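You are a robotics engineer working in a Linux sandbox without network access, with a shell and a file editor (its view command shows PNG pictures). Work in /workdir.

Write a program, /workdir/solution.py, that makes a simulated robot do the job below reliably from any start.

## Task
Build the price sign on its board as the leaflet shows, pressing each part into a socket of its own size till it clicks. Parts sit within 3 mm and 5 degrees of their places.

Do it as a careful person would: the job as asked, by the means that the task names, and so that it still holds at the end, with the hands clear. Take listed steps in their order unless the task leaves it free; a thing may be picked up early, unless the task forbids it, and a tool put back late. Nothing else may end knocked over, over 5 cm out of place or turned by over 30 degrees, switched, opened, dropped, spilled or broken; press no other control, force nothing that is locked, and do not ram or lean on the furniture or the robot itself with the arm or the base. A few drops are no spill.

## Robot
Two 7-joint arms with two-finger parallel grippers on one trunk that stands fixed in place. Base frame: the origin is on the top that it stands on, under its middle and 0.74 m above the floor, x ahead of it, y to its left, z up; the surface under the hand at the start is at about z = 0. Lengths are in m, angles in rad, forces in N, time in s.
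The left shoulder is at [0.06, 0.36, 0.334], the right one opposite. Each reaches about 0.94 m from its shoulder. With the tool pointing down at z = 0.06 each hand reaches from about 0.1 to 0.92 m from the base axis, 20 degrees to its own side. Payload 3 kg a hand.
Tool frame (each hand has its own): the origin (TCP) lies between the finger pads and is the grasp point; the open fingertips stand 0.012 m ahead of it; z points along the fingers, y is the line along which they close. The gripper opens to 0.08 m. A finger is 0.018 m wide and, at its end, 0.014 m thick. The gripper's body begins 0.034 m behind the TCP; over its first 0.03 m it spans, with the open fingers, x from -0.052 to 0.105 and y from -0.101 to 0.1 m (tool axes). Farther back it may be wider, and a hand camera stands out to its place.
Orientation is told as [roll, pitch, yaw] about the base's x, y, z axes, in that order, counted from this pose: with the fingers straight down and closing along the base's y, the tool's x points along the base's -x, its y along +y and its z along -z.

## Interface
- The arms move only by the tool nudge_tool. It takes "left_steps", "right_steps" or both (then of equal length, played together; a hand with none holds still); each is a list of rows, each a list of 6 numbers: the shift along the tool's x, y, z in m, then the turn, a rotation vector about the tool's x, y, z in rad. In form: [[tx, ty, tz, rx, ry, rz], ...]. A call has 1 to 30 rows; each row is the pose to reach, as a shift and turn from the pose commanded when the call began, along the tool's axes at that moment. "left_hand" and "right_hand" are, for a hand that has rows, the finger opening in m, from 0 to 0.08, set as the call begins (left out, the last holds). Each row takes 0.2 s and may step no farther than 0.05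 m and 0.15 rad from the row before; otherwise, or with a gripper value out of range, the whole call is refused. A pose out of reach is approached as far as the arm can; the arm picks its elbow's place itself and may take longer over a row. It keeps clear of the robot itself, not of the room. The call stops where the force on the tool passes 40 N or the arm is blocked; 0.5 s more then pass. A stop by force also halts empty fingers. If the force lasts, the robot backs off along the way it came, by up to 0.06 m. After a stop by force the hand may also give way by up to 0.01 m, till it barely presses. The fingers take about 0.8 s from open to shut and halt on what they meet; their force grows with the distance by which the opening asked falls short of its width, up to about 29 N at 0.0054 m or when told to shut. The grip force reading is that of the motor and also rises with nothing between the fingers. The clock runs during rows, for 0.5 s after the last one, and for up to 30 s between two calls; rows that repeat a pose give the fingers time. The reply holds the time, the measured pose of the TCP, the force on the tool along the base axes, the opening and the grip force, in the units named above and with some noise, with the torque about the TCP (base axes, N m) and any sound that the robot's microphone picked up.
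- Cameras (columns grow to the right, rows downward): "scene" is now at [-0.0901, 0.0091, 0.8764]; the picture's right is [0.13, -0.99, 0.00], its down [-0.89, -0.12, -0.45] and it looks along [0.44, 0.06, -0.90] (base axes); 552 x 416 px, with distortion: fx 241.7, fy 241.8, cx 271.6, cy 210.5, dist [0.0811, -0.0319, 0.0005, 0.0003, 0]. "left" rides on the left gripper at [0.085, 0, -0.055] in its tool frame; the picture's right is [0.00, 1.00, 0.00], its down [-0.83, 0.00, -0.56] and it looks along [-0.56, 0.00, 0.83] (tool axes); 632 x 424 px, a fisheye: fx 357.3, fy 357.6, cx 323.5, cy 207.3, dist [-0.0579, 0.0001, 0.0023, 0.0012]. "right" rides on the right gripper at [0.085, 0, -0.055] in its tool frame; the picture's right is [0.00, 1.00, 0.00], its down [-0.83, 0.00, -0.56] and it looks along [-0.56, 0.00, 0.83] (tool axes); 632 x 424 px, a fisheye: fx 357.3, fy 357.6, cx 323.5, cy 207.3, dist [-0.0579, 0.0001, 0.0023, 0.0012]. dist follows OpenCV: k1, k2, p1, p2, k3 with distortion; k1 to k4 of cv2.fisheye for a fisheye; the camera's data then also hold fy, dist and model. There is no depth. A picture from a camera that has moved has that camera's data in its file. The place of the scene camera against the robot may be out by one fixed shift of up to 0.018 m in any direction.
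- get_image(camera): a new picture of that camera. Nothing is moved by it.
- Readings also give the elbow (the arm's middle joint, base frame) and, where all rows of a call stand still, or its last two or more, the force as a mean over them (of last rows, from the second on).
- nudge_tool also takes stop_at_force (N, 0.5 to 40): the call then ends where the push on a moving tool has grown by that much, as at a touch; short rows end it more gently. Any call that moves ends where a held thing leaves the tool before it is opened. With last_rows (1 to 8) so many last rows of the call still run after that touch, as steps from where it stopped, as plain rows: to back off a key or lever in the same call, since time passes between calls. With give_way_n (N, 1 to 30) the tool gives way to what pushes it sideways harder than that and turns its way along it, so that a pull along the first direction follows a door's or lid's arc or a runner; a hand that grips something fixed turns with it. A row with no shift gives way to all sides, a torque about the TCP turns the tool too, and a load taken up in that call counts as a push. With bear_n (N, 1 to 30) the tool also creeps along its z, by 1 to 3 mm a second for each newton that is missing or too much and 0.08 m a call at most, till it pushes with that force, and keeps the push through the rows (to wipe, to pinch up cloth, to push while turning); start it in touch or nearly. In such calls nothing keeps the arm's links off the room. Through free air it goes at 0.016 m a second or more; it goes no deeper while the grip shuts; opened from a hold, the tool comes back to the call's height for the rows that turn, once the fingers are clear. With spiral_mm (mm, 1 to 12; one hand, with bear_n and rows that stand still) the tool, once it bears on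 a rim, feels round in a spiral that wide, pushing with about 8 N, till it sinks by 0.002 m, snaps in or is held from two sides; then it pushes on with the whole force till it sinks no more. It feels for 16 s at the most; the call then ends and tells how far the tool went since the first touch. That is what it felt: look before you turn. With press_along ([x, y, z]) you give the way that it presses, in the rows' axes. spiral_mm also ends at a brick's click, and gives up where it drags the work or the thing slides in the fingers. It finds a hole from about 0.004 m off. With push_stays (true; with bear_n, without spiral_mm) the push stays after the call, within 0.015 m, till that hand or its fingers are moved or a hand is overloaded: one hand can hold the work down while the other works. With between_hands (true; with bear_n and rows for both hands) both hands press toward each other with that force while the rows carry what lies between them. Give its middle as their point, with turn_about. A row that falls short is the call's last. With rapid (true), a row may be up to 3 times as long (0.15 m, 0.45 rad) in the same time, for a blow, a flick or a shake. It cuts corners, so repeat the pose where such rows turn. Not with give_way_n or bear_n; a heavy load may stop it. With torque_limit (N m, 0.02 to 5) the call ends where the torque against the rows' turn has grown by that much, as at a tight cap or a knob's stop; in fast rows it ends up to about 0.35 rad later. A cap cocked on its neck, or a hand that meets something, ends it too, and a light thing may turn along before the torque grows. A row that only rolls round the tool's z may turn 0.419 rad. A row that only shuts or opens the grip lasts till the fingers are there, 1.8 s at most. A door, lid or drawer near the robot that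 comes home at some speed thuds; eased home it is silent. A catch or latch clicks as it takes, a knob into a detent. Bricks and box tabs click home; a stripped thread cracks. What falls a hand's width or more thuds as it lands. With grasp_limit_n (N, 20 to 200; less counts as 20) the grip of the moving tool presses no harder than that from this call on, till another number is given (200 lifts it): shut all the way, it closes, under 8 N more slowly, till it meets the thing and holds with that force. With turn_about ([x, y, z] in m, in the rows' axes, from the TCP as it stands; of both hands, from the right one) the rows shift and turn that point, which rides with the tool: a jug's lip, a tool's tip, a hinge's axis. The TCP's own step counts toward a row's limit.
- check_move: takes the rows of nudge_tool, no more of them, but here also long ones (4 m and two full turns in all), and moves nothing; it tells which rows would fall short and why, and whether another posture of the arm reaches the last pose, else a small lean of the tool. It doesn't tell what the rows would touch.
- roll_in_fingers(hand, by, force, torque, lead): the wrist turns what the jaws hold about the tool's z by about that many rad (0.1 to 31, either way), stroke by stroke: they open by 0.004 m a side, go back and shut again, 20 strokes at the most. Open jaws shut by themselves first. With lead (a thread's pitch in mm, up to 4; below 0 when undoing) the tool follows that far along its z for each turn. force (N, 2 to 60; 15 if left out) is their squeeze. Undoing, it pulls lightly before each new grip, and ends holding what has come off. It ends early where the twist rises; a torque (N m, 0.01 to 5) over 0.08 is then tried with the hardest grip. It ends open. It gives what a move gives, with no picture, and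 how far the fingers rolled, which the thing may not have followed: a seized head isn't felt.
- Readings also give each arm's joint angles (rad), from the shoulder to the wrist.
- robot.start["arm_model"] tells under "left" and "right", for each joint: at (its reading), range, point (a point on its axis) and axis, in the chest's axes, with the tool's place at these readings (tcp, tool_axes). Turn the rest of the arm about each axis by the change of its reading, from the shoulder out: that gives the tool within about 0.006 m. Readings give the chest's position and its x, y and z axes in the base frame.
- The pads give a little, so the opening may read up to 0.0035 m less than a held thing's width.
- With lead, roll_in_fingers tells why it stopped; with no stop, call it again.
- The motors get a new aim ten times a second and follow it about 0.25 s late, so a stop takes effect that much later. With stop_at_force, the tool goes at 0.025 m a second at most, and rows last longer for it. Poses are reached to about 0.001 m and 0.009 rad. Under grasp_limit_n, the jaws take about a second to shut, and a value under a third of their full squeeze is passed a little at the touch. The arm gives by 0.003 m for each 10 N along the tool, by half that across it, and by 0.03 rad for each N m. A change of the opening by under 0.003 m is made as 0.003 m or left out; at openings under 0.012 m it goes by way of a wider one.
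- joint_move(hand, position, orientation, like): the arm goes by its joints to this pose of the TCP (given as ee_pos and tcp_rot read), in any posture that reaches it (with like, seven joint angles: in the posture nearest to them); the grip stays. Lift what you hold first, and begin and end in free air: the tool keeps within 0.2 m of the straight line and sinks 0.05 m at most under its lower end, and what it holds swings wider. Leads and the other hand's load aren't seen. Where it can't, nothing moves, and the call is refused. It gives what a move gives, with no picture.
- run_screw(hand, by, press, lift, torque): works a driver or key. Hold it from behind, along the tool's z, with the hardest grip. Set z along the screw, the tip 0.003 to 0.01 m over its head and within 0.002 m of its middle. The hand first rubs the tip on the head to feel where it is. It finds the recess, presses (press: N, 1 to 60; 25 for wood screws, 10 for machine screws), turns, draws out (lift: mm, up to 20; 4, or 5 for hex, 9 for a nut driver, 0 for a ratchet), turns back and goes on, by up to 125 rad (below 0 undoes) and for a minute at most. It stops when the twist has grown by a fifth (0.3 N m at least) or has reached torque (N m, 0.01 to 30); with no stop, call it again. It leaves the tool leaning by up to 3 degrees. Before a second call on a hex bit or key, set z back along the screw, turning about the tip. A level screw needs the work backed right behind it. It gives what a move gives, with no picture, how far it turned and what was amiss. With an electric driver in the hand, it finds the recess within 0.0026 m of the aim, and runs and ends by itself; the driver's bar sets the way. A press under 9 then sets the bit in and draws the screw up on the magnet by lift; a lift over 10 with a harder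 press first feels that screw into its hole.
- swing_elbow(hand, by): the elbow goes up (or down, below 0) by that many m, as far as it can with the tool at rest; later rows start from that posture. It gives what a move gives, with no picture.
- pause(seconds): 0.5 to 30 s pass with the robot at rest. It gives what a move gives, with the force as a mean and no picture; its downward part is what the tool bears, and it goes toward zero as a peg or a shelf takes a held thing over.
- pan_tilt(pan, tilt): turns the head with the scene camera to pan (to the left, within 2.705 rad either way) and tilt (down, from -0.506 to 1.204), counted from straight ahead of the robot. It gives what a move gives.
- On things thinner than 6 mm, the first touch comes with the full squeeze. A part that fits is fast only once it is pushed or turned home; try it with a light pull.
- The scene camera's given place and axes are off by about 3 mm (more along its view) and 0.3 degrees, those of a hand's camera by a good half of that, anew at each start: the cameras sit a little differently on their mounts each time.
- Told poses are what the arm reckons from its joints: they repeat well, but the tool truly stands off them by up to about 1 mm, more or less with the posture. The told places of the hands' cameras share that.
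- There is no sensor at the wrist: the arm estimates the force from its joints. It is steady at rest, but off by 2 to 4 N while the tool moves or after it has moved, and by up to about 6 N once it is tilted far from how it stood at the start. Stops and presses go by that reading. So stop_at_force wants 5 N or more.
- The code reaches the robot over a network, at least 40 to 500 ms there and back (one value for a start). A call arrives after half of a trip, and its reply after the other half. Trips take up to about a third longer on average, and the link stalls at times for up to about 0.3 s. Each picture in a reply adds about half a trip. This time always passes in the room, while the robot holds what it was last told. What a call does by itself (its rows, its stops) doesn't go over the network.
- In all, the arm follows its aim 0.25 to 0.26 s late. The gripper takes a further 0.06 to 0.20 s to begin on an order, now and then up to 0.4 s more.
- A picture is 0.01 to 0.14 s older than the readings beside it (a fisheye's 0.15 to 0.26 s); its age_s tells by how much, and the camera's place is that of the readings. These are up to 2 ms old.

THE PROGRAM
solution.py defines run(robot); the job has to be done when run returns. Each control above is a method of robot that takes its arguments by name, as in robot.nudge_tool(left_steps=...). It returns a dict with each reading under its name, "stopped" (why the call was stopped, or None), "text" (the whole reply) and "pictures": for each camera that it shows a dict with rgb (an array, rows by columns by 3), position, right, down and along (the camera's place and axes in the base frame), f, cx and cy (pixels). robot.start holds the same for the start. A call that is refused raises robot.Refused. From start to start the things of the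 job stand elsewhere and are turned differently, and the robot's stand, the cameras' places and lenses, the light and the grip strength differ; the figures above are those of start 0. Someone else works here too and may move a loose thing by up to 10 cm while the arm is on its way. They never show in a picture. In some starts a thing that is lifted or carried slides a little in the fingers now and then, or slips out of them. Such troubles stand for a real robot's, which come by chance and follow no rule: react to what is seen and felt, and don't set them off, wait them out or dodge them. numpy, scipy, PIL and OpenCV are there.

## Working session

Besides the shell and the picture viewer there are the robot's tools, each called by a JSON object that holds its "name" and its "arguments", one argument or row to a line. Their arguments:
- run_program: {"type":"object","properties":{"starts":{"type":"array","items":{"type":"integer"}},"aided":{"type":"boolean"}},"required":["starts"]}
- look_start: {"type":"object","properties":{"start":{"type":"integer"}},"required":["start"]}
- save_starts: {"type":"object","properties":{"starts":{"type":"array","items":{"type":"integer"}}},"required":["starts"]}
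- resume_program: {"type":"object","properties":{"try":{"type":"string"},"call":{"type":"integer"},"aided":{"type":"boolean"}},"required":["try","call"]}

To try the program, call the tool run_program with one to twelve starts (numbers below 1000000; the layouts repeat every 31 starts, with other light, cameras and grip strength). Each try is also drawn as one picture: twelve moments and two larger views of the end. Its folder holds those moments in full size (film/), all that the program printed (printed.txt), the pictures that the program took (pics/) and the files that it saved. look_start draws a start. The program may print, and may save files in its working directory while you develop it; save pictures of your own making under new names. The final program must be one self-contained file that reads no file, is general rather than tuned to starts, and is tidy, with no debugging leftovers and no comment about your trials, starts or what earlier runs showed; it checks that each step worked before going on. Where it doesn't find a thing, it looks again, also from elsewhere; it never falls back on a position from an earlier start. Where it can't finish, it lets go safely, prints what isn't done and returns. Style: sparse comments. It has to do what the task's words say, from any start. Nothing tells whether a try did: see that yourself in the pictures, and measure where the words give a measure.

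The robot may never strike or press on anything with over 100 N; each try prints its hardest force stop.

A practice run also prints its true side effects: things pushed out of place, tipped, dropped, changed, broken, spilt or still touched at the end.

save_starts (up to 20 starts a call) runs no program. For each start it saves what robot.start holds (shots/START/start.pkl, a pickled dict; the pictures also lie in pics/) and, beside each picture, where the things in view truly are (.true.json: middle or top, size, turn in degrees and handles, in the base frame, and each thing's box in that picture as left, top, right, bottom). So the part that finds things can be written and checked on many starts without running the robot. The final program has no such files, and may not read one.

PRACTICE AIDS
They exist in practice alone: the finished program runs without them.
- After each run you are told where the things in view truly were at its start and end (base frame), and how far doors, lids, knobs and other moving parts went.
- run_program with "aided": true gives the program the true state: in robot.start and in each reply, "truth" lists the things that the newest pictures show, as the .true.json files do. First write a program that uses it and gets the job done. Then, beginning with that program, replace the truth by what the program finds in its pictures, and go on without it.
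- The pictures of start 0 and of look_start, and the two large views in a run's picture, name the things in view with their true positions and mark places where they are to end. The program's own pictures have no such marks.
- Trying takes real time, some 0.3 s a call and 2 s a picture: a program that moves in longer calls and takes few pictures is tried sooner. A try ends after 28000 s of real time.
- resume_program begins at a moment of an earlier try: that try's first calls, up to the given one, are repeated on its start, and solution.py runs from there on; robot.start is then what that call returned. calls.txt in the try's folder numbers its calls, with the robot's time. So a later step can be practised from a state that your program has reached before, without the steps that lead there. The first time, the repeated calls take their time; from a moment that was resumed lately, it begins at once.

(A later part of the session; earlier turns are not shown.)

```bash
cd /workdir; sed -n 330,700p src/h_job.py
```

```text
        bench, kind, place = self.bench, part.kind, middle(part)
        grip = self.go(arm, ways)
        arm.jaws(grip.gape)
        view = arm.view()
        if bench.on_board(place, 0.1) and self.check_board(view) is None and self.board_lost:
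            raise Trouble('the board is not where it was', bench.board[:3, 3])
        seen = [p for p in bench.note(view, place, 0.11) if p.kind is kind and distance(middle(p), place) < 0.015]
        if not seen:
            arm.snags.append(arm.T)
            bench.forget(*[p for p in bench.loose if distance(middle(p), place) < 0.01 and p.kind is kind])
            raise Trouble(f'the {kind.name} is not where it was', place)
        bench.add(seen[0])
        T = kind.like(seen[0].T, part.T)
        planned, gap = (bench.clutter(seen[0]).hand_gap([S @ grip.G], skin(grip.gape))[0] for S in (part.T, T))
        if turned(T, part.T) > 0.25 or gap < np.clip(planned, -GIVE, 0) - 3 * MM:
            raise Trouble(f'the {kind.name} lies otherwise than it seemed')
        return seen[0], T @ grip.G, grip

    @staticmethod
    def take(arm, goal, grip, name):
        """Come down from above and shut the fingers on a thing."""
        start = arm.T
        arrived = arm.slide(goal @ pose([0, 0, -0.035])) and arm.slide(goal, stop_at_force=12)
        if arrived and apart(arm.T, goal) > 0.8 * MM:
            arm.slide(goal)
        if not (arrived and arm.grasp(grip.width)):
            arm.snags.append(start)
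            arm.jaws(grip.gape)
            arm.slide(start)
            raise Trouble(f'the fingers missed the {name}', goal[:3, 3])

    def pick(self, arm, part, ways):
        part, goal, grip = self.come_over(arm, part, ways)
        self.take(arm, goal, grip, part.kind.name)
        self.bench.forget(part)
        arm.load = Held(part.kind, inv(grip.G), grip)
        arm.slide(shifted(goal, UP * 0.01), above(goal))

    def rescue(self, part):
        """Lift a part that lies askew and lay it on free table."""
        bench, kind = self.bench, part.kind
        bench.forget(*[p for p in bench.loose if distance(middle(p), middle(part)) < 0.015 and p.kind.colour == kind.colour])
        bench.strays = [s for s in bench.strays if distance(s.V.mean(0), middle(part)) > kind.length / 2 + 0.015]
        for give in (0, GIVE / 2, GIVE):
            clutter = bench.clutter(give=give)
            grips = pinches(part, clutter, np.arange(-0.003, 0.7 * kind.height, 0.003), (0.02, 0.012, 0.006))
            takes = self.takes(part, grips + plate_grips(part), clutter)
            if takes:
                break
        else:
            raise Trouble(f'no hand gets at the fallen {kind.name}', middle(part))
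        arm, ways = takes[0]
        grip = self.go(arm, ways)
        start, goal = arm.T, part.T @ grip.G
        arm.snags.append(start)
        arm.jaws(grip.gape)
        arm.slide(goal, stop_at_force=7)
        if apart(arm.T, goal) < 3 * MM:
            arm.grasp(grip.width)
            if arm.opening > 2.5 * MM and arm.slide(shifted(arm.T, UP * 0.008), stop_at_force=6):
                arm.load = Held(kind, inv(grip.G), grip._replace(width=arm.opening, gape=max(grip.gape, arm.opening + 0.012)))
            else:
                arm.jaws(grip.gape)
        arm.slide(start)
        if arm.load is None:
            raise Trouble(f'the fingers missed the fallen {kind.name}', middle(part))
        self.set_down(arm, self.spots(kind, kind.resting(arm.held_at), middle(part)))

    def press_in(self, kind, socket):
        """Press home a part that has come to stand in its socket."""
        bench = self.bench
        part = Part(kind, bench.board @ socket, 1)
        grips = [Grip(aimed([0, 0, kind.height + 0.012], -UP, side), 0, 0, 0) for side in np.c_[CIRCLE[::4], np.zeros(4)]]
        for arm, ways in self.takes(part, grips, bench.clutter())[:1]:
            self.go(arm, ways)
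            if self.press_top(arm, kind, socket):
                return bench.seat(kind, socket)
        raise Trouble(f'the {kind.name} could not be pressed home', middle(part))

    def set_down(self, arm, spots):
        """Lay the load at the first of these poses that can be reached."""
        kind, T, grip = arm.load
        clutter, held = self.bench.clutter(), grip._replace(G=inv(T))
        for spot in spots:
            sunk = Clutter([]).hand_gap([spot @ held.G], skin(grip.gape))[0]
            spot = shifted(spot, UP * (max(-sunk, 0) + 0.5 * MM))
            ways = self.ways_to_set_down(arm, spot, held, clutter)
            if ways is not None:
                self.go(arm, ways)
                arm.slide(spot @ held.G, stop_at_force=8)
                part = Part(kind, kind.put(arm.held_at), 0.3)
                arm.release(grip.gape)
                arm.slide(above(arm.T))
                self.bench.add(part)
                self.bench.note(arm.view(), middle(part), 0.11)
                return
        raise Trouble(f'there is no place for the {kind.name}')

    def free_hands(self):
        for arm in self.arms:
            if arm.load is not None:
                kind = arm.load.kind
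                rest = min((r @ t for r in kind.rests for t in kind.turns), key=lambda r: (r @ inv(arm.load.T))[2, 2])
                self.set_down(arm, self.spots(kind, rest, arm.T[:3, 3]))

    def meetings(self, giver, grips):
        """Ways for the giver to hold out its load; each tag holds the ways for the other hand to come for it."""
        bench, taker, air = self.bench, giver.other, self.bench.airspace()
        kind, G = giver.load.kind, inv(giver.load.T)
        turn = max(kind.turns[::len(kind.turns) // 2], key=lambda t: apply(t @ G, [0.085, 0, -0.1])[1])
        between = (giver.T[:3, 3] + bench.board[:3, 3]) / 2
        places = list(itertools.product((0.28, 0.35, 0.42), np.arange(-0.3, 0.41, 0.1), (0.125, 0.2), (-0.7, 0, 0.7), (0.55, 0.9, 1.57)))
        prior = np.array([2 * distance(np.array([x, y, 0]), between) + 8 * z + 2 * bench.on_board(np.array([x, y, 0]), 0.05)
                          + 0.5 * (roll > 1) + 0.5 * self.rng.random() for x, y, z, _, roll in places])
        prior -= 12 * np.minimum(bench.fence(np.array(places)[:, :3]) - 0.03, 0)
        options = []
        for i in np.argsort(prior):
            x, y, z, yaw, roll = places[i]
            W = pose([x, y, z]) @ spin('z', yaw + np.pi * (giver.side == 'right')) @ spin('x', roll) @ turn
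            if air.hand_gap([W @ G], giver.skin())[0] < 0.018:
                continue
            Q, cost = postures(giver.chain, [W @ G], air, taker.stump())
            if len(Q):
                best = (cost + effort(Q, giver.q)).argmin()
                takes = self.ways_to_receive(taker, kind, W, grips, air, body(giver.chain, Q[best], giver.skin()))
                if takes is not None:
                    near = effort(Q, Q[best]) < 0.3
                    options.append((Q[near], cost[near] + prior[i] + (takes.cost + 0.5 * effort(takes.Q, taker.q)).min(), None))
            if len(options) == 10:
                break
        return gather(options)

    def ways_to_receive(self, taker, kind, T, grips, air, giver):
        options = []
        for grip in grips:
            end = T @ grip.G
            poses = [end @ pose([0, 0, -kind.height - 0.02]), end @ pose([0, 0, 0.004])]
            if air.hand_gap(poses, skin(grip.gape)).min() > 0.015:
                Q, cost = postures(taker.chain, poses, air, giver)
                dark = kind.finned and self.bench.behind((poses[0] @ LENS)[:3, 3], apply(T, kind.shape.V))
                options.append((Q, cost + grip.cost + 5 * dark, grip))
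        return gather(options)

    def hand_over(self, giver, grips):
        taker, kind = giver.other, giver.load.kind
        grips = [g._replace(gape=g.width + 0.02) for g in grips if g.width == kind.waist]
        ways = self.meetings(giver, grips)
        if ways is not None:
            self.go(giver, ways)
            ways = self.ways_to_receive(taker, kind, giver.held_at, grips, self.bench.airspace(), giver.body())
        if ways is None:
            raise Trouble('the hands cannot meet')
        taker.jaws(grips[0].gape)
        grip = self.go(taker, ways)
        start = taker.T
        for _ in range(3):
            view, offer = taker.view(), giver.held_at
            if self.stands_out(view, kind, offer):
                f = locate(view, kind, offer, giver.T, [2 * MM, 2 * MM, 2 * MM, 0.03, 0.04, 0.03])
                if turned(f.T, offer) > 0.4 or f.score < 0.4:
                    break
                offer = f.T
            goal = offer @ grip.G
            if taker.slide(goal @ pose([0, 0, -kind.height])) and taker.slide(goal, stop_at_force=12) and taker.grasp(grip.width):
                taker.load = Held(kind, inv(grip.G), grip)
                giver.release(min(kind.foot[0] + 0.012, 0.08))
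                taker.slide(taker.T @ pose([0, 0, -0.04]))
                return
            taker.jaws(grip.gape)
            taker.slide(start)
        raise Trouble(f'the {kind.name} could not be handed over')

    def stands_out(self, view, kind, T):
        return not kind.finned or self.bench.behind(view.eye, apply(T, kind.shape.V)) == 0

    def check_load(self, arm, view, backdrop=()):
        """Measure how the load sits in the fingers, if this view shows it."""
        kind = arm.load.kind
        if self.stands_out(view, kind, arm.held_at):
            f = locate(view, kind, arm.held_at, arm.T, [1.5 * MM, 0.3 * MM, 1.5 * MM, 0.01, 0.04, 0.01], backdrop)
            if f.score > 0.5 and f.count > 30:
                arm.load = arm.load._replace(T=inv(arm.T) @ f.T)

    def inspect_load(self, arm):
        """Hold the load over bare table and measure it there."""
        bench, air, options = self.bench, self.bench.airspace(), []
        V = apply(arm.load.T, arm.load.kind.shape.V)
        for spot in self.spots(arm.load.kind, pose(R=DOWN), bench.board[:3, 3]):
            T = shifted(spot, UP * 0.1)
            T = shifted(T, (spot[:3, 3] - apply(T, [-0.07, 0, 0.1])))
            if bench.behind((T @ LENS)[:3, 3], apply(T, V)) == 0 and air.hand_gap([T], arm.skin())[0] > 0.018:
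                options.append((*postures(arm.chain, [T], air, arm.other.stump()), None))
        ways = gather(options)
        if ways is not None:
            self.go(arm, ways)
            self.check_load(arm, arm.view())

    def sight(self, arm, socket):
        """The socket's pose and the load's, both from one picture."""
        view = arm.view()
        board = self.check_board(view, arm.load.kind.shape.at(arm.held_at))
        if board is None:
            return None
        self.check_load(arm, view, [PLATE.moved(board)])
        return aimed(apply(board, socket[:3, 3]), UP, (board @ socket)[:3, 0])

    def insert(self, arm):
        bench, kind = self.bench, arm.load.kind
        for attempt in range(5):
            if kind.finned:
                self.inspect_load(arm)
            grip = arm.load.grip._replace(G=inv(arm.load.T))
            ways = self.ways_to_seat(arm, kind, grip, bench.board, bench.free_sockets(kind), bench.clutter())
            if ways is None:
                break
            socket, turn = self.go(arm, ways)
            start, seat = arm.T, self.sight(arm, socket @ turn)
            if seat is None:
                self.find_board_again([arm])
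                continue
            if apart(shifted(seat, UP * 0.045), arm.held_at) > 0.02 or turned(seat, arm.held_at) > 0.3:
                continue
            arm.slide(shifted(seat, UP * 0.032) @ inv(arm.load.T))
            arm.slide(shifted(seat, UP * 0.01) @ inv(arm.load.T), stop_at_force=12)
            seat = self.sight(arm, socket @ turn)
            if seat is not None and apart(seat, arm.held_at) < 0.016 and self.press_home(arm, seat, attempt):
                arm.release(parting(grip))
                arm.rise(0.045)
                return self.confirm(arm, kind, socket)
            arm.snags.append(start)
            arm.rise(0.04)
        raise Trouble(f'the {kind.name} did not go into its socket')

    @staticmethod
    def press_home(arm, seat, attempt):
        """Push the load into the socket below it; tells whether it went in."""
        def sunk():
            return (inv(seat) @ arm.held_at)[2, 3] < 2.5 * MM

        arm.clicked = False
        if not arm.slide(shifted(seat, UP * 0.0075) @ inv(arm.load.T)):
            return False
        arm.bear(25, spiral_mm=3 + attempt)
        if not arm.clicked and (inv(seat) @ arm.held_at)[2, 3] < 4.5 * MM:
            arm.slide(shifted(arm.T, UP * -0.012), stop_at_force=24)
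        return arm.clicked or sunk() and (attempt > 1 or not arm.load.kind.finned)

    def proud(self, view, kind, socket):
        """How far a part stands above its seat: infinite if it isn't there, None if the view doesn't tell."""
        board = self.bench.fit_board(view, self.bench.board, kind.shape.at(self.bench.board @ socket))
        if kind.finned or board.score < 0.6:
            return None
        seat = board.T @ socket
        f = fit(view, kind.shape, seat, [0.3 * MM, 0.3 * MM, 3 * MM, 0.03, 0.03, 0.02], view.solids + [PLATE.moved(board.T)])
        off = untwist(inv(seat) @ f.T)
        return None if f.count < 25 else off[2] if f.score > 0.45 and np.hypot(*off[:2]) < 2 * MM else np.inf

    def press_top(self, arm, kind, socket):
        """Press on a part in its socket with shut fingers; tells whether it clicked or is as low as it should be."""
        seat, start = self.bench.board @ socket, arm.T
        tool = min((seat @ spin('z', k * np.pi / 2) @ pose(R=DOWN) for k in range(4)), key=lambda T: turned(T, start))
        tool, arm.clicked = shifted(tool, UP * (kind.height + 0.012)), False
        arm.jaws(0.0)
        arm.slide(shifted(tool, UP * 0.016))
        arm.slide(shifted(tool, UP * -0.02), speed=0.008, stop_at_force=26)
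        low = abs(arm.T[2, 3] - tool[2, 3]) < 1.1 * MM
        arm.slide(start)
        return arm.clicked or low

    def confirm(self, arm, kind, socket):
        """See that the part is home; if it isn't, press on its top."""
        proud = self.proud(arm.view(), kind, socket)
        home = arm.clicked and (proud is None or proud < 2.2 * MM)
        if not (home or (arm.clicked or proud != np.inf) and any(self.press_top(arm, kind, socket) for _ in range(2))):
            raise Trouble(f'the {kind.name} is not in its socket', (self.bench.board @ socket)[:3, 3])
        self.bench.seat(kind, socket)

    # ---- the whole

    def mount(self, kind):
        """Bring one part of this kind nearer to its socket, or into it."""
        bench = self.bench
        seating = {arm: self.seating_grips(arm, kind, bench.board, bench.free_sockets(kind), bench.clutter()) for arm in self.arms}
        if not any(g.cost < 5 and g.width == kind.waist for grips in seating.values() for g in grips):
            shift = self.roomier_board()
            if shift is not None and self.shift_board(shift):
                return
        _, arm, part, ways, spot = self.choose(kind, seating)
        self.pick(arm, part, ways)
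        if spot is not None:
            return self.set_down(arm, [spot])
        if kind.attitude(part.T) != UPRIGHT:
            self.hand_over(arm, seating[arm.other])
            arm = arm.other
        self.insert(arm)

    def build(self, kind):
        bench, failures, near = self.bench, 0, None
        while bench.free_sockets(kind) and failures < 12:
            wanted, self.whim = len(bench.free_sockets(kind)), min(0.4 * max(failures - 2, 0), 2.0)
            try:
                self.free_hands()
                if near is not None or not bench.stock(kind):
                    limit = 5 if bench.stock(kind) and failures < 4 else 16
                    self.search(kind, bench.board[:3, 3] if near is None else near, limit)
                    near = None
                if bench.stock(kind):
                    self.mount(kind)
                elif len(bench.free_sockets(kind)) == wanted:
                    failures += 2
                    raise Trouble(f'no {kind.name} was found')
            except Trouble as trouble:
                print('Trying again:', trouble.args[0])
                near = trouble.args[1] if len(trouble.args) > 1 else near
            failures += 1
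            if len(bench.free_sockets(kind)) < wanted:
                failures = self.presses = 0

    def finish(self):
        """Put down what is held and draw both arms back."""
        for _ in range(3):
            try:
                self.free_hands()
            except Trouble as trouble:
                print('Trying again:', trouble.args[0])
                self.whim += 1
        for arm in self.arms:
            if arm.load is not None:
                arm.slide(shifted(arm.T, UP * -arm.T[2, 3]), stop_at_force=6)
                arm.release(arm.load.grip.gape)
                arm.rise(0.06)
            self.park(arm, arm.other.body())


def run(robot):
    job = Job(robot)
    try:
        job.survey()
        for kind in KINDS:
            job.build(kind)
    except Trouble as trouble:
        print(trouble.args[0])
    job.finish()
    missing = [f'{len(job.bench.free_sockets(k))} x {k.name}' for k in KINDS if job.bench.free_sockets(k)]
    print('Not done: ' + ', '.join(missing) if missing else 'The sign is built.')
```

```bash
cd /workdir; cat src/d_world.py; cat dev/debug.py dev/logged.py; cat dev/keep3.py; ls runs/026_start41 | head -30; head -c 1500 runs/026_start41/printed.txt
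```

```text
# ---------------------------------------------------------------- what is known of the table

class Bench:
    def __init__(self):
        self.board, self.leaflet, self.edge, self.stands = None, None, None, []
        self.loose, self.strays, self.seated = [], [], []
        self.rims = Shape(RIMS, 2 * MM, above=-3 * MM)
        self.shape = self.rims

    def seat(self, kind, socket):
        self.seated.append((kind, socket))
        self.shape = self.rims.joined([(k.shape, S) for k, S in self.seated])

    def free_sockets(self, kind):
        return [S for S in kind.sockets if not any(S is other for _, other in self.seated)]

    def on_board(self, p, margin=0.0):
        return beyond(apply(inv(self.board), p), BOARD) < margin

    def furniture(self):
        if self.leaflet is None:
            return MAST + ARM_FEET + UNSEEN
        return MAST + ARM_FEET + self.stands + [s.moved(pose(self.leaflet[:3, 3])) for s in SURROUNDS]

    def things(self, without=None):
        out = self.furniture() + self.strays + [s for p in self.loose if p is not without for s in p.kind.shape.at(p.T)]
        if self.leaflet is not None:
            out += [PLATE.moved(self.board)] + [s for k, S in self.seated for s in k.shape.at(self.board @ S)[1:]]
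            out += [box(*k.foot / MM + 5, (0, 6), 'white').moved(self.board @ S) for k in KINDS for S in k.sockets]
        return out

    def scenery(self, doubted):
        """What a camera should see, but for the parts in doubt."""
        rims = [s.moved(self.board) for kind in KINDS for S in self.free_sockets(kind) for s in rim_walls(kind, S)]
        parts = [(k, self.board @ S) for k, S in self.seated] + [(p.kind, p.T) for p in self.loose if not doubted(p)]
        return MAST + ARM_FEET + self.stands + [PLATE.moved(self.board)] + rims + [s for k, T in parts for s in k.shape.at(T)]

    def clutter(self, without=None, give=0.0):
        return Clutter(self.things(without), give=give)

    def low_things(self, without=None):
        return Clutter([s for s in self.things(without) if s.V[:, 2].min() < 0.02], floor=-1.0)

    def airspace(self):
        """The clutter for long moves, which pass over all low things, known or not."""
        out = [s for s in self.things() if s.V[:, 2].max() > 0.04] + [box(4000, 4000, (0, 28), 'white')]
        return Clutter(out + ([] if self.leaflet is None else [box(*BOARD / MM, (-24, 14), 'white').moved(self.board)]))

    def fit_board(self, view, T, others=(), slack=4 * MM, reaches=(10, 6, 4, 2, 2)):
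        return fit(view, self.shape, T, [slack, slack, slack / 2, slack * 2, slack * 2, slack * 8], view.solids + list(others), reaches)

    def find_board(self, views, P):
        """Search these views for the board; tells whether it was found."""
        best = Fit(None, 0.6, 0, None)
        for guess in board_guesses(views, P, 1 - len(self.seated) / 18)[:3]:
            for view in sorted(views, key=lambda v: distance(v.eye, guess[:3, 3]))[:3]:
                for T in (guess, guess @ spin('z', np.pi)):
                    f = self.fit_board(view, T, reaches=(6, 4, 3, 2, 2))
                    best = f if f.score > best.score and f.count > 250 else best
        if best.T is not None:
            self.board = aimed([*best.T[:2, 3], RIM], UP, best.T[:3, 0])
        return best.T is not None

    def note(self, view, centre, radius):
        """Bring the list of loose parts up to date about this point. Returns those seen."""
        hidden = MAST + self.stands + [box(*BOARD / MM + 2, (-24, 0), 'white').moved(self.board)]
        blobs = Blobs(view, centre, radius, hidden)
        close = np.linalg.norm(view.eye - centre) < 0.33
        found = [(colour, points, blobs.identify(colour, points, self.loose)) for colour, points in blobs]
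        seen = [p for _, _, p in found if p is not None and p.score > 0.35 and self.is_ours(middle(p))]

        def in_sight(P):
            return distance(P.mean(0), centre) < radius - 0.01 and view.shows(P, hidden).all()

        def gone(old):
            there = any(c == old.kind.colour and distance(P.mean(0), middle(old)) < 0.02 for c, P, _ in found)
            return not there and in_sight(apply(old.T, old.kind.shape.V))

        self.loose = [old for old in self.loose if not gone(old)]
        for new in seen:
            self.add(new, 0.25 * close)
        if view.eye[2] > 0.2:
            odd = [P for colour, P, p in found if len(P) > (400 if colour == 'black' else 100)]
            self.strays = [s for s in self.strays if not in_sight(s.V * [1, 1, 0])] + [heap(P) for P in odd]
        self.strays = [s for s in self.strays if all(distance(s.V.mean(0), middle(p)) > p.kind.length / 2 + 0.015 for p in self.loose)]
        return seen

    def find_fallen(self, kind, views, trust, rng):
        """The part that best explains what is amiss in these views, and the free socket that it stands in; each may be None."""
        scenery = self.scenery(lambda p: p.kind.colour == kind.colour and p.score <= trust)
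        traces = [Trace(view, kind, scenery, self.is_ours) for view in views]
        part = best_fit(traces, scenery, rng)
        rate, socket = max(((rating(traces, (self.board @ S)[None])[0], S) for S in self.free_sockets(kind)), key=lambda r: r[0])
        return part, socket if part and rate > max(0.8 * part.score, 0.05) else None

    def behind(self, eye, P):
        """The share of these points that an eye sees against the dark board."""
        return np.isfinite(box(*BOARD / MM + 20, (-24, 12), 'board').moved(self.board).depth(eye, unit(P - eye))).mean()

    def is_ours(self, P, margin=0.0):
        """Which points lie over the table; the margin keeps off its back and off the next station on the right."""
        x, y, _ = np.moveaxis(apply(inv(self.leaflet), P), -1, 0)
        return (P[..., 0] > 0) & (x < 0.25 - margin) & (y > margin - 0.57) & (y < self.edge - 0.012)

    def fence(self, P):
        """How far these points lie inside the room from which a part would fall within reach."""
        x, y, z = apply(inv(self.leaflet), P).T
        return np.min([-0.07 - x, P[:, 0] - 0.15, self.edge - 0.13 - y, y + 0.42, 0.25 - z], axis=0)

    def add(self, new, bonus=1.0):
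        reach = max(0.02, 0.45 * new.kind.length * new.kind.finned)
        same = [old for old in self.loose if distance(middle(old), middle(new)) < (reach if old.kind.colour == new.kind.colour else 0.01)]
        if all(new.score + bonus >= old.score for old in same):
            self.forget(*same)
            self.loose.append(new)

    def forget(self, *parts):
        self.loose = [old for old in self.loose if not any(old is p for p in parts)]

    def stock(self, kind):
        """The likeliest loose parts of a kind, as many as are still wanted."""
        return sorted((p for p in self.loose if p.kind is kind), key=lambda p: -p.score)[:len(self.free_sockets(kind))]

    def lacks(self, kind, trust):
        return sum(p.score > trust for p in self.stock(kind)) < len(self.free_sockets(kind))


def heap(points):
    """A low box about points that show something unknown."""
    corners = cv2.boxPoints(cv2.minAreaRect(np.float32(points[:, :2] / MM)))
    return prism(corners.round(1).astype(float), 'z', (0, 30), 'white')


import traceback
_view, _n = Arm.view, [0]
def LOG(*a): print('   #', *a, file=ROBOT.log)
def view(self):
    v = _view(self); tag = sys._getframe(1).f_code.co_name
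    pickle.dump(dict(truth=ROBOT.truth, pic=v.pic, T=v.T, tool=self.T, side=self.side, q={a.side: a.q for a in (self, self.other)},
                     tools={a.side: a.T for a in (self, self.other)}, opening={a.side: a.opening for a in (self, self.other)},
                     load={a.side: a.load and (KINDS.index(a.load.kind), a.load.T) for a in (self, self.other)}, board=JOB.bench.board,
                     seated=[(KINDS.index(k), S) for k, S in JOB.bench.seated], leaflet=JOB.bench.leaflet, edge=JOB.bench.edge, loose=[(KINDS.index(p.kind), p.T, p.score) for p in JOB.bench.loose]), open(f'v{ROBOT.n:04d}_{tag}.pkl', 'wb'))
    return v
import sys
Arm.view = view
def wrap(owner, name, show):
    f = getattr(owner, name) if not isinstance(owner, dict) else owner[name]
    def g(*a, **k):
        t = time.process_time()
        try: r = f(*a, **k)
        except Trouble as e:
            LOG(name, 'TROUBLE', e.args); raise
        s = show(r, *a, **k)
        if s is not None: LOG(name, f'({time.process_time() - t:.1f}s)', s)
        return r
    if isinstance(owner, dict): owner[name] = g
    else: setattr(owner, name, g)
def mm(T): return untwist(T) * 1e3
def pp(p): return f'{p.kind.name}/{p.kind.attitude(p.T)} {middle(p) * 1e3} {np.degrees(np.arctan2(p.T[1, 0], p.T[0, 0])):.0f} s={p.score:.2f}'
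wrap(Bench, 'note', lambda r, *a, **k: '; '.join(pp(p) for p in r) + f' | loose {len(a[0].loose)} strays {len(a[0].strays)}')
wrap(Bench, 'find_board', lambda r, b, *a: f'{r} {None if b.board is None else mm(b.board)}')
wrap(Bench, 'fit_board', lambda r, b, v, T, *a, **k: None if 'reaches' in k else f'{r.score:.2f} n={r.count} {mm(inv(T) @ r.T)}')
wrap(globals(), 'locate', lambda r, v, kind, T, *a: f'{r.score:.2f} n={r.count} {mm(inv(T) @ r.T)}')
wrap(Job, 'choose', lambda r, *a: f'==== {r.arm.side} cost {r.cost:.2f} {pp(r.part)} spot {None if r.spot is None else mm(r.spot)}')
wrap(Job, 'seating_grips', lambda r, j, arm, *a: f'{arm.side} {[round(float(g.cost), 2) for g in r[::2]]}' if sys._getframe(3).f_code.co_name == 'mount' or sys._getframe(2).f_code.co_name == 'mount' else None)
wrap(Job, 'roomier_board', lambda r, *a: f'{r}')
wrap(Job, 'shift_board', lambda r, j, *a: f'{r} {j.board_shift * 1e3}')
wrap(Job, 'rescue', lambda r, *a: 'done')
wrap(Job, 'set_down', lambda r, *a: 'done')
wrap(Job, 'hand_over', lambda r, *a: 'done')
wrap(Job, 'insert', lambda r, *a: 'done')
wrap(Job, 'pick', lambda r, *a: 'done')
wrap(Job, 'go', lambda r, *a: None)
wrap(Bench, 'find_fallen', lambda r, b, k, views, *a: f'{len(views)} views {r[0] and pp(r[0])} {r[0] and np.degrees(Rotation.from_matrix(r[0].T[:3, :3]).as_euler("ZYX"))} socket {r[1] is not None}')
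wrap(Job, 'press_top', lambda r, *a: f'{r}')
wrap(Job, 'find_board_again', lambda r, *a: 'done')
wrap(Arm, 'bear', lambda r, a, *x, **k: f'clicked {a.clicked}')
wrap(Job, 'meetings', lambda r, *a: f'{r and r.cost.min()}')
wrap(Job, 'proud', lambda r, *a: f'{r if r is None else round(r * 1e3, 2)}')
wrap(Job, 'mount', lambda r, *a: 'ok')
wrap(Job, 'survey', lambda r, j: f'{[(a.calibrated, mm(inv(LENS) @ a.mount)) for a in j.arms]} leaflet {mm(j.bench.leaflet)} ' + str([len([p for p in j.bench.loose if p.kind is k]) for k in KINDS]))
_init = Job.__init__
def init(self, robot):
    global JOB
    JOB = self; _init(self, robot)
Job.__init__ = init
_run = run
def run(robot):
    global ROBOT
    ROBOT = Logged(robot)
    try: _run(ROBOT)
    except Exception:
        traceback.print_exc(file=ROBOT.log); raise


import pickle, time
np.set_printoptions(precision=2, suppress=True, linewidth=190)
class Logged:
    def __init__(s, robot):
        s.truth = None
        s.r, s.start, s.Refused, s.n, s.t0, s.log = robot, robot.start, robot.Refused, 0, time.time(), open('log.txt', 'w', buffering=1)
    def __getattr__(s, name):
        def call(**a):
            side = a.get('hand') or a.get('camera') or ('left' if 'left_steps' in a else 'right')
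            brief = {k: (f'{len(v)} rows to {np.array(v[-1]) * 1e3}' if k.endswith('steps') else np.round(Chain(side).convert(v), 2).tolist() if k == 'like' else np.round(v, 4).tolist() if k in ('position', 'orientation') else v) for k, v in a.items()}
            try: o = getattr(s.r, name)(**a)
            except s.Refused as e:
                print('REFUSED', name, brief, e, file=s.log); raise
            s.n += 1
            if o.get('truth') is not None: s.truth = o['truth']
            ex = [l for l in o['text'].split('\n') if not l.startswith(('time', 'left_', 'right_', 'chest', 'head', 'left joints', 'right joints', 'taken', 'truth'))]
            more = '' if 'time' not in o or side == 'scene' else f"t={o['time']:.1f} p={np.array(o[side + '_ee_pos']) * 1e3} q={Chain(side).convert(o[side + '_joint angles'])} F={o[side + '_force']} w={o[side + '_gripper_width']} g={o[side + '_finger_force']}"
            print(s.n, f'[{time.time() - s.t0:.0f}]', name, brief, '->', more, o['stopped'] or '', *ex, file=s.log)
            return o
        return call
from common import *
from scipy.optimize import least_squares
D,T,O,own,w,gap,og,sg=pickle.load(open('keep.pkl','rb'))
ok=(og>25)|~own; ok&=np.array(["body" in d['why'] for d in D])
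T,O,own,w,gap,sg=(x[ok] for x in (T,O,own,w,gap,sg)); print(len(T))
R=T[:,:3,:3]; P=T[:,:3,3]-O
def dist(p):
    S=p[6:].reshape(-1,4); X=np.einsum('nij,kj->nki',R,S[:,:3])+P[:,None]
    a=np.array([p[0],p[1],p[2]]); b=np.array([p[3],p[4],p[5]]); 
    X=X*np.stack([np.ones(len(X)),sg*0+1,np.ones(len(X))],1)[:,None]
    t=np.clip(((X-a)@(b-a))/((b-a)@(b-a)),0,1)
    d=np.linalg.norm(X-a-t[...,None]*(b-a),axis=2)-S[:,3]
    return d
best=None; rng=np.random.default_rng(0)
for K in (3,5,7,9):
  best=None
  for tr in range(12):
    S=np.array([(0,-.06,-.06),(0,.06,-.06),(0.085,0,-.055),(-0.03,0,-.05),(0,0,-.13),(0,-.08,-.09),(0,.08,-.09),(0,0,-0.03),(0,0,-.2)])[:K]+rng.normal(0,0.01,(K,3))
    p=np.r_[0,0,0,0,0,0.14,np.c_[S,np.full(K,0.125)].ravel()]
    r=least_squares(lambda x:np.r_[dist(x).min(1),0.01*(x-p)],p,loss='soft_l1',f_scale=0.002)
    if best is None or r.cost<best.cost: best=r
  d=dist(best.x); print(K,np.percentile(d.min(1),[1,10,50,90,99])*1e3,(best.x[:6]*1e3).round(),np.bincount(d.argmin(1))); print((best.x[6:].reshape(-1,4)*1e3).round())
calls.txt
film
film.png
log.txt
pics
printed.txt
solution.py
v0004_look.pkl
v0006_look.pkl
v0008_look.pkl
v0010_look.pkl
v0012_look.pkl
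v0014_look.pkl
v0016_look.pkl
v0018_look.pkl
v0022_come_over.pkl
v0031_hand_over.pkl
v0040_sight.pkl
v0043_sight.pkl
v0048_confirm.pkl
v0054_come_over.pkl
v0066_hand_over.pkl
v0075_sight.pkl
v0078_sight.pkl
v0083_confirm.pkl
v0087_come_over.pkl
v0096_look.pkl
v0101_come_over.pkl
v0108_look.pkl
v0112_come_over.pkl
Trying again: the fingers missed the short red bar
Trying again: the fingers missed the short red bar
Trying again: the fingers missed the short red bar
Trying again: the fingers missed the short red bar
Trying again: the fingers missed the short red bar
Trying again: the fingers missed the short red bar
Trying again: the fingers missed the short red bar
Trying again: the fingers missed the short red bar
Trying again: the fingers missed the short red bar
Trying again: the fingers missed the short red bar
Trying again: the fingers missed the short red bar
Trying again: the fingers missed the short red bar
Not done: 1 x short red bar
```

```bash
cd /workdir; cat dev/fake.py; cat dev/common.py dev/sub.py; cat src/e_arm.py | sed -n 1,60p
```

```text
"""Kinematic stand-in for the robot with perception taken from the surveys: tests the planning only."""
from replay import *
import common
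from collections import Counter
class Refused(Exception): pass
class Fake:
    Refused=Refused
    def __init__(s,start):
        s.ch={a:Chain(a) for a in('left','right')}; s.q={a:s.ch[a].convert(start[a+'_joint angles']) for a in s.ch}; s.w={a:0.08 for a in s.ch}
        s.start={**start,**s.reply()}; s.moves=0; s.eff=0; s.short=0; s.next_width=None
    def reply(s,**k):
        o=dict(stopped=None,**k)
        for a,c in s.ch.items():
            T=c.tool(s.q[a]); o[a+'_ee_pos']=T[:3,3]; o[a+'_tcp_rot']=Rotation.from_matrix(T[:3,:3]@DOWN).as_euler('xyz'); o[a+'_joint angles']=c.convert(s.q[a]); o[a+'_gripper_width']=s.w[a]; o[a+'_force']=[0,0,0]
        return o
    def joint_move(s,hand,position,orientation,like):
        q=s.ch[hand].convert(like); s.moves+=1; s.eff+=abs(q-s.q[hand]).max(); s.q[hand]=q; return s.reply()
    def nudge_tool(s,**k):
        a='left' if 'left_steps' in k else 'right'; c=s.ch[a]; T=c.tool(s.q[a])
        for r in k[a+'_steps']:
            q=c.follow(s.q[a][None],T@twist(np.array(r)))[0]
            if np.isnan(q).any() or c.margin(q)<0: s.short+=1; break
            s.q[a]=q
        if a+'_hand' in k: s.w[a]=k[a+'_hand'] or s.next_width or 0; s.next_width=None
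        return s.reply(heard='snap' if 'bear_n' in k else None)
def play(n,verbose=False):
    start=pickle.load(open(f'/workdir/shots/{n}/start.pkl','rb')); robot=Fake(start); job=Job(robot); b=job.bench=load_bench(n)
    b.loose=[Part(KINDS[k],T,s) for k,T,s in pickle.load(open(f"/tmp/cache_v2/bench{n}.pkl","rb"))["loose"]] if n in (8,9) else b.loose; b.loose=[p for k in KINDS for p in b.stock(k)]
    b.loose=[p._replace(T=aimed(middle(p)*[1,1,0],UP,p.T[:3,0])@p.kind.rests[0]) if p.kind.attitude(p.T)==1 and p.kind.colour!='blue' else p for p in b.loose]
    world=list(b.loose); notes=[]; B=b.board
    def note(view,centre,radius):
        seen=[p for p in world if distance(middle(p),centre)<radius]
        for p in seen: b.add(p)
        return seen
    b.note=note; job.check_board=lambda *a:b.board; job.check_load=lambda *a:None; job.proud=lambda *a:0.0; job.search=lambda *a:None; job.examine=lambda *a:None; job.stands_out=lambda *a:False
    for arm in job.arms:
        arm.view=lambda:None
        def grasp(width,arm=arm):
            robot.next_width=width; ok=Arm.grasp(arm,width)
            world[:]=[p for p in world if p is not job.current]; return ok
        arm.grasp=grasp
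    sd=job.set_down
    def set_down(arm,spots):
        old=list(b.loose); sd(arm,spots); world.extend(p for p in b.loose if not any(p is w for w in old)); notes.append('detour')
    job.set_down=set_down
    sb=job.shift_board
    def shift_board(shift):
        job.current=None; r=sb(shift); notes.append(f"shift {shift*1e3} at {len(b.seated)} {r}"); return r
    job.shift_board=shift_board
    ch=job.choose; costs=[]
    def choose(*a):
        t=time.time(); p=ch(*a); costs.append(p.cost); job.current=p.part
        g=p.ways.tags[p.ways.cost.argmin()]
        if p.spot is not None and g.cost>1.2: notes.append(f'{p.part.kind.name[:9]}{np.round(middle(p.part)[:2]*1e3)} g{g.cost:.1f}')
        if verbose: print('  ',p.arm.side,round(p.cost,2),pp(p.part),None if p.spot is None else p.spot[:3,3],f'{time.time()-t:.1f}s')
        return p
    job.choose=choose
    common.print=lambda *a:notes.append(a[-1])
    t=time.time()
    for arm in job.arms: arm.rise(0.38-arm.T[2,3])
    for k in KINDS: job.build(k)
    del common.print
    left=[pp(p) for p in world]
    print(n,f'{time.time()-t:.0f}s moves {robot.moves} short {robot.short} max {max(costs,default=0):.1f}',dict(Counter(notes)),'LEFT' if left else '',left or '',flush=True)
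if __name__=='__main__':
    for n in map(int,sys.argv[1:]): play(n,len(sys.argv)==2)
import pickle,sys,glob,json,time,os
SRC=os.environ.get('SRC','/workdir/src')
def use(*names):
    exec(compile(''.join(open(f'{SRC}/{n}.py').read() for n in names),'src','exec'),globals())
import os
use(*sorted(f[:-3] for f in os.listdir(SRC) if f.endswith('.py')))
np.set_printoptions(precision=2,suppress=True,linewidth=170)
def toolpose(o,side): return pose(o[side+'_ee_pos'],Rotation.from_euler('xyz',o[side+'_tcp_rot']).as_matrix()@DOWN)
def snapview(f):
    o=pickle.load(open(f,'rb')); side=list(o['pictures'])[0]; return View(o['pictures'][side]),o,side
def overlay(v,items,s=3,pad=25,gamma=0.6,whole=False):
    pts=[]
    for shape,T,others in items:
        P,n,c=outline(v,shape,T,others); pts.append(v.project(apply(T,P)))
    pts=np.vstack(pts); lo=np.maximum(pts.min(0)-pad,0).astype(int); hi=np.minimum(pts.max(0)+pad,v.size).astype(int)
    if whole: lo,hi=np.array([0,0]),v.size
    im=(255*(v.rgb[lo[1]:hi[1],lo[0]:hi[0]]/255)**gamma).astype(np.uint8); im=cv2.resize(im,None,fx=s,fy=s,interpolation=cv2.INTER_CUBIC)
    for p in pts: cv2.circle(im,tuple((((p-lo+0.5)*s-0.5)*16).astype(int)),16,(255,255,0),-1,cv2.LINE_AA,4)
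    return im
from mont import mont
def draw(v,solids,s=1.5,im=None,col=(255,0,0)):
    if im is None: im=cv2.resize((255*(v.rgb/255)**0.6).astype(np.uint8),None,fx=s,fy=s,interpolation=cv2.INTER_CUBIC)
    for so in solids:
        for a,b,_,_ in so.edges():
            P=np.linspace(a,b,20); ok=(unit(P-v.eye)@v.T[:3,2])>0.3
            if ok.sum()>1: cv2.polylines(im,[((v.project(P[ok])+0.5)*s).astype(np.int32)],False,col,1)
    return im
def loadview(f):
    d=pickle.load(open(f,'rb')); return View(d['pic'],d['T'])
def surveyview(f):
    d=pickle.load(open(f,'rb')); so=[];B=[]
    for side,q in d['q'].items():
        c=Chain(side); own=side==d['side']; T=d['tool'] if own else c.tool(q)
        so+=[s.moved(T) for s in fingers(0.08)+PALM+([] if own else STALK)]; B.append(np.c_[c.balls(q)[0],RADIUS][FRAME<(6 if own else 8)])
    return View(d['pic'],d['T'],so,np.vstack(B))
def truth(n):
    tr=[]
    for f in glob.glob(f'/workdir/shots/{n%31}/pics/*.true.json'):
        for t in json.load(open(f))['things']:
            if not any(np.allclose(t['centre'],u['centre']) for u in tr): tr.append(t)
    return tr
def heading(T): return np.arctan2(T[1,0],T[0,0])
def dview(f):
    d=pickle.load(open(f,'rb')); so=[];B=[]
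    for side,q in d['q'].items():
        c=Chain(side); own=side==d['side']; T=d['tools'][side]
        so+=[s.moved(T) for s in fingers(d['opening'][side])+PALM+([] if own else STALK)]; B.append(np.c_[c.balls(q)[0],RADIUS][FRAME<(6 if own else 8)])
    return View(d['pic'],d['T'],so,np.vstack(B)),d
def vfile(run,n): return glob.glob(f'/workdir/runs/{run}/v{n:04d}_*.pkl')[0]
def bench_of(d):
    b=Bench(); b.board,b.leaflet=d['board'],d['leaflet']; b.edge=d.get('edge',0.535); b.stands=[prism(STAND,'y',(-228,228),'paper').moved(b.leaflet)]
    for k,S in d['seated']: b.seat(KINDS[k],[s for s in KINDS[k].sockets if np.allclose(s,S)][0])
    return b
def pp(p): return f'{p.kind.name}/{p.kind.attitude(p.T)} {middle(p) * 1e3} {np.degrees(np.arctan2(p.T[1, 0], p.T[0, 0])):.0f} s={p.score:.2f}'
def sub(f,a,b):
    f='/workdir/src/'+f+'.py'; s=open(f).read(); assert s.count(a)==1,(f,s.count(a),a); open(f,'w').write(s.replace(a,b))


# ---------------------------------------------------------------- kinematics

DH = ((0, 0.333, 0), (0, 0, -1), (0, 0.316, 1), (0.0825, 0, 1), (-0.0825, 0.384, -1), (0, 0, 1), (0.088, 0, 1))
TOOL = 0.207
# Balls that cover the right arm (the left is its mirror image), as (frame, x, y, z, radius); frame 0 is the base, 8 the tool.
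BALLS = np.array([
    (0, 0, 0, 0.03, 0.08), (0, 0, 0, 0.1, 0.072), (0, -0.08, 0, 0.03, 0.1),
    (1, 0, 0, -0.17, 0.064), (1, 0, -0.015, -0.11, 0.064), (1, 0, -0.05, -0.05, 0.06), (1, 0, -0.075, 0, 0.062),
    (2, 0, 0, 0, 0.064), (2, 0, 0, 0.075, 0.062), (2, 0, -0.06, 0.045, 0.06), (2, 0, -0.12, 0.01, 0.063),
    (2, 0, -0.18, 0, 0.062), (3, 0, 0, -0.08, 0.06), (3, 0.04, 0.03, -0.04, 0.056), (3, 0.0825, 0.06, 0, 0.058),
    (4, 0, 0, 0, 0.058), (4, 0, 0, 0.06, 0.058), (4, -0.04, 0.04, 0.03, 0.056), (4, -0.0825, 0.09, 0, 0.062),
    (5, 0, 0, -0.23, 0.062), (5, 0, 0.04, -0.18, 0.054), (5, 0, 0.075, -0.125, 0.04), (5, 0, 0.085, -0.07, 0.04),
    (5, 0, 0.075, 0, 0.06), (6, 0, 0, 0, 0.056), (6, 0.088, 0.035, 0, 0.054), (6, 0.088, -0.015, 0, 0.054),
    (7, 0, 0, 0.075, 0.052), (7, 0, 0.055, 0.082, 0.04),
    *[(8, 0, y, -0.066, 0.042) for y in (-0.072, -0.036, 0, 0.036, 0.072)],
    (8, -0.036, 0, -0.05, 0.026), (8, 0.055, 0, -0.075, 0.02), (8, 0.087, 0, -0.056, 0.027),
    (8, 0, -0.045, -0.02, 0.026), (8, 0, 0.045, -0.02, 0.026), (8, 0, -0.04, 0, 0.02), (8, 0, 0.04, 0, 0.02),
    (8, 0, 0, 0, 0.022)])
FRAME, RADIUS = BALLS[:, 0].astype(int), BALLS[:, 4]
IN_HAND = FRAME == 8
OWN_PAIRS = np.array([(i, j) for i, j in itertools.combinations(range(len(BALLS)), 2)
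                      if IN_HAND[j] <= FRAME[i] <= 2 and FRAME[j] >= 5 and BALLS[j, 3] > -0.15 and BALLS[i, 2] > -0.15
                      or FRAME[i] in (3, 4, 5) and FRAME[j] == 8 and BALLS[i, 2:4].tolist() != [0.075, 0]]).T


def joint_turn(i, q):
    c, s, k = np.cos(q), np.sin(q), DH[i][2]
    R = np.zeros(np.shape(q) + (3, 3))
    R[..., 0, 0], R[..., 0, 1] = c, -s
    if k == 0:
        R[..., 1, 0], R[..., 1, 1], R[..., 2, 2] = s, c, 1
    else:
        R[..., 2, 0], R[..., 2, 1], R[..., 1, 2] = k * s, k * c, -k
    return R


class Chain:
    """One arm's geometry."""

    def __init__(self, side):
        self.side, self.sign = side, 1 if side == 'left' else -1
        self.base = np.array([0.06, 0.36 * self.sign, 0.001])
        self.low = np.array([-2.862, -1.727, -2.862, -3.036, -2.862, 0.018, -2.862 + self.sign * np.pi / 4])
        self.high = np.array([2.862, 1.727, 2.862, -0.105, 2.862, 3.717, 2.862 + self.sign * np.pi / 4])
        mirror = np.where(np.isin(FRAME, (2, 4, 6))[:, None], [1, 1, -self.sign], [1, -self.sign, 1])
        self.centres = BALLS[:, 1:4] * mirror

    def convert(self, q):
        """From told joint angles to the model's, and back."""
        s = -self.sign
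        return np.asarray(q) * [s, 1, s, -1, s, -1, s] + [0, 0, 0, 0, 0, np.pi, 0]

    def frames(self, Q):
        Q = np.atleast_2d(Q)
        P, R = [np.tile(self.base, (len(Q), 1))], [np.tile(np.eye(3), (len(Q), 1, 1))]
        for i, (a, d, _) in enumerate(DH):
            R.append(R[-1] @ joint_turn(i, Q[:, i]))
            P.append(P[-1] + a * R[-2][:, :, 0] + d * R[-1][:, :, 2])
```

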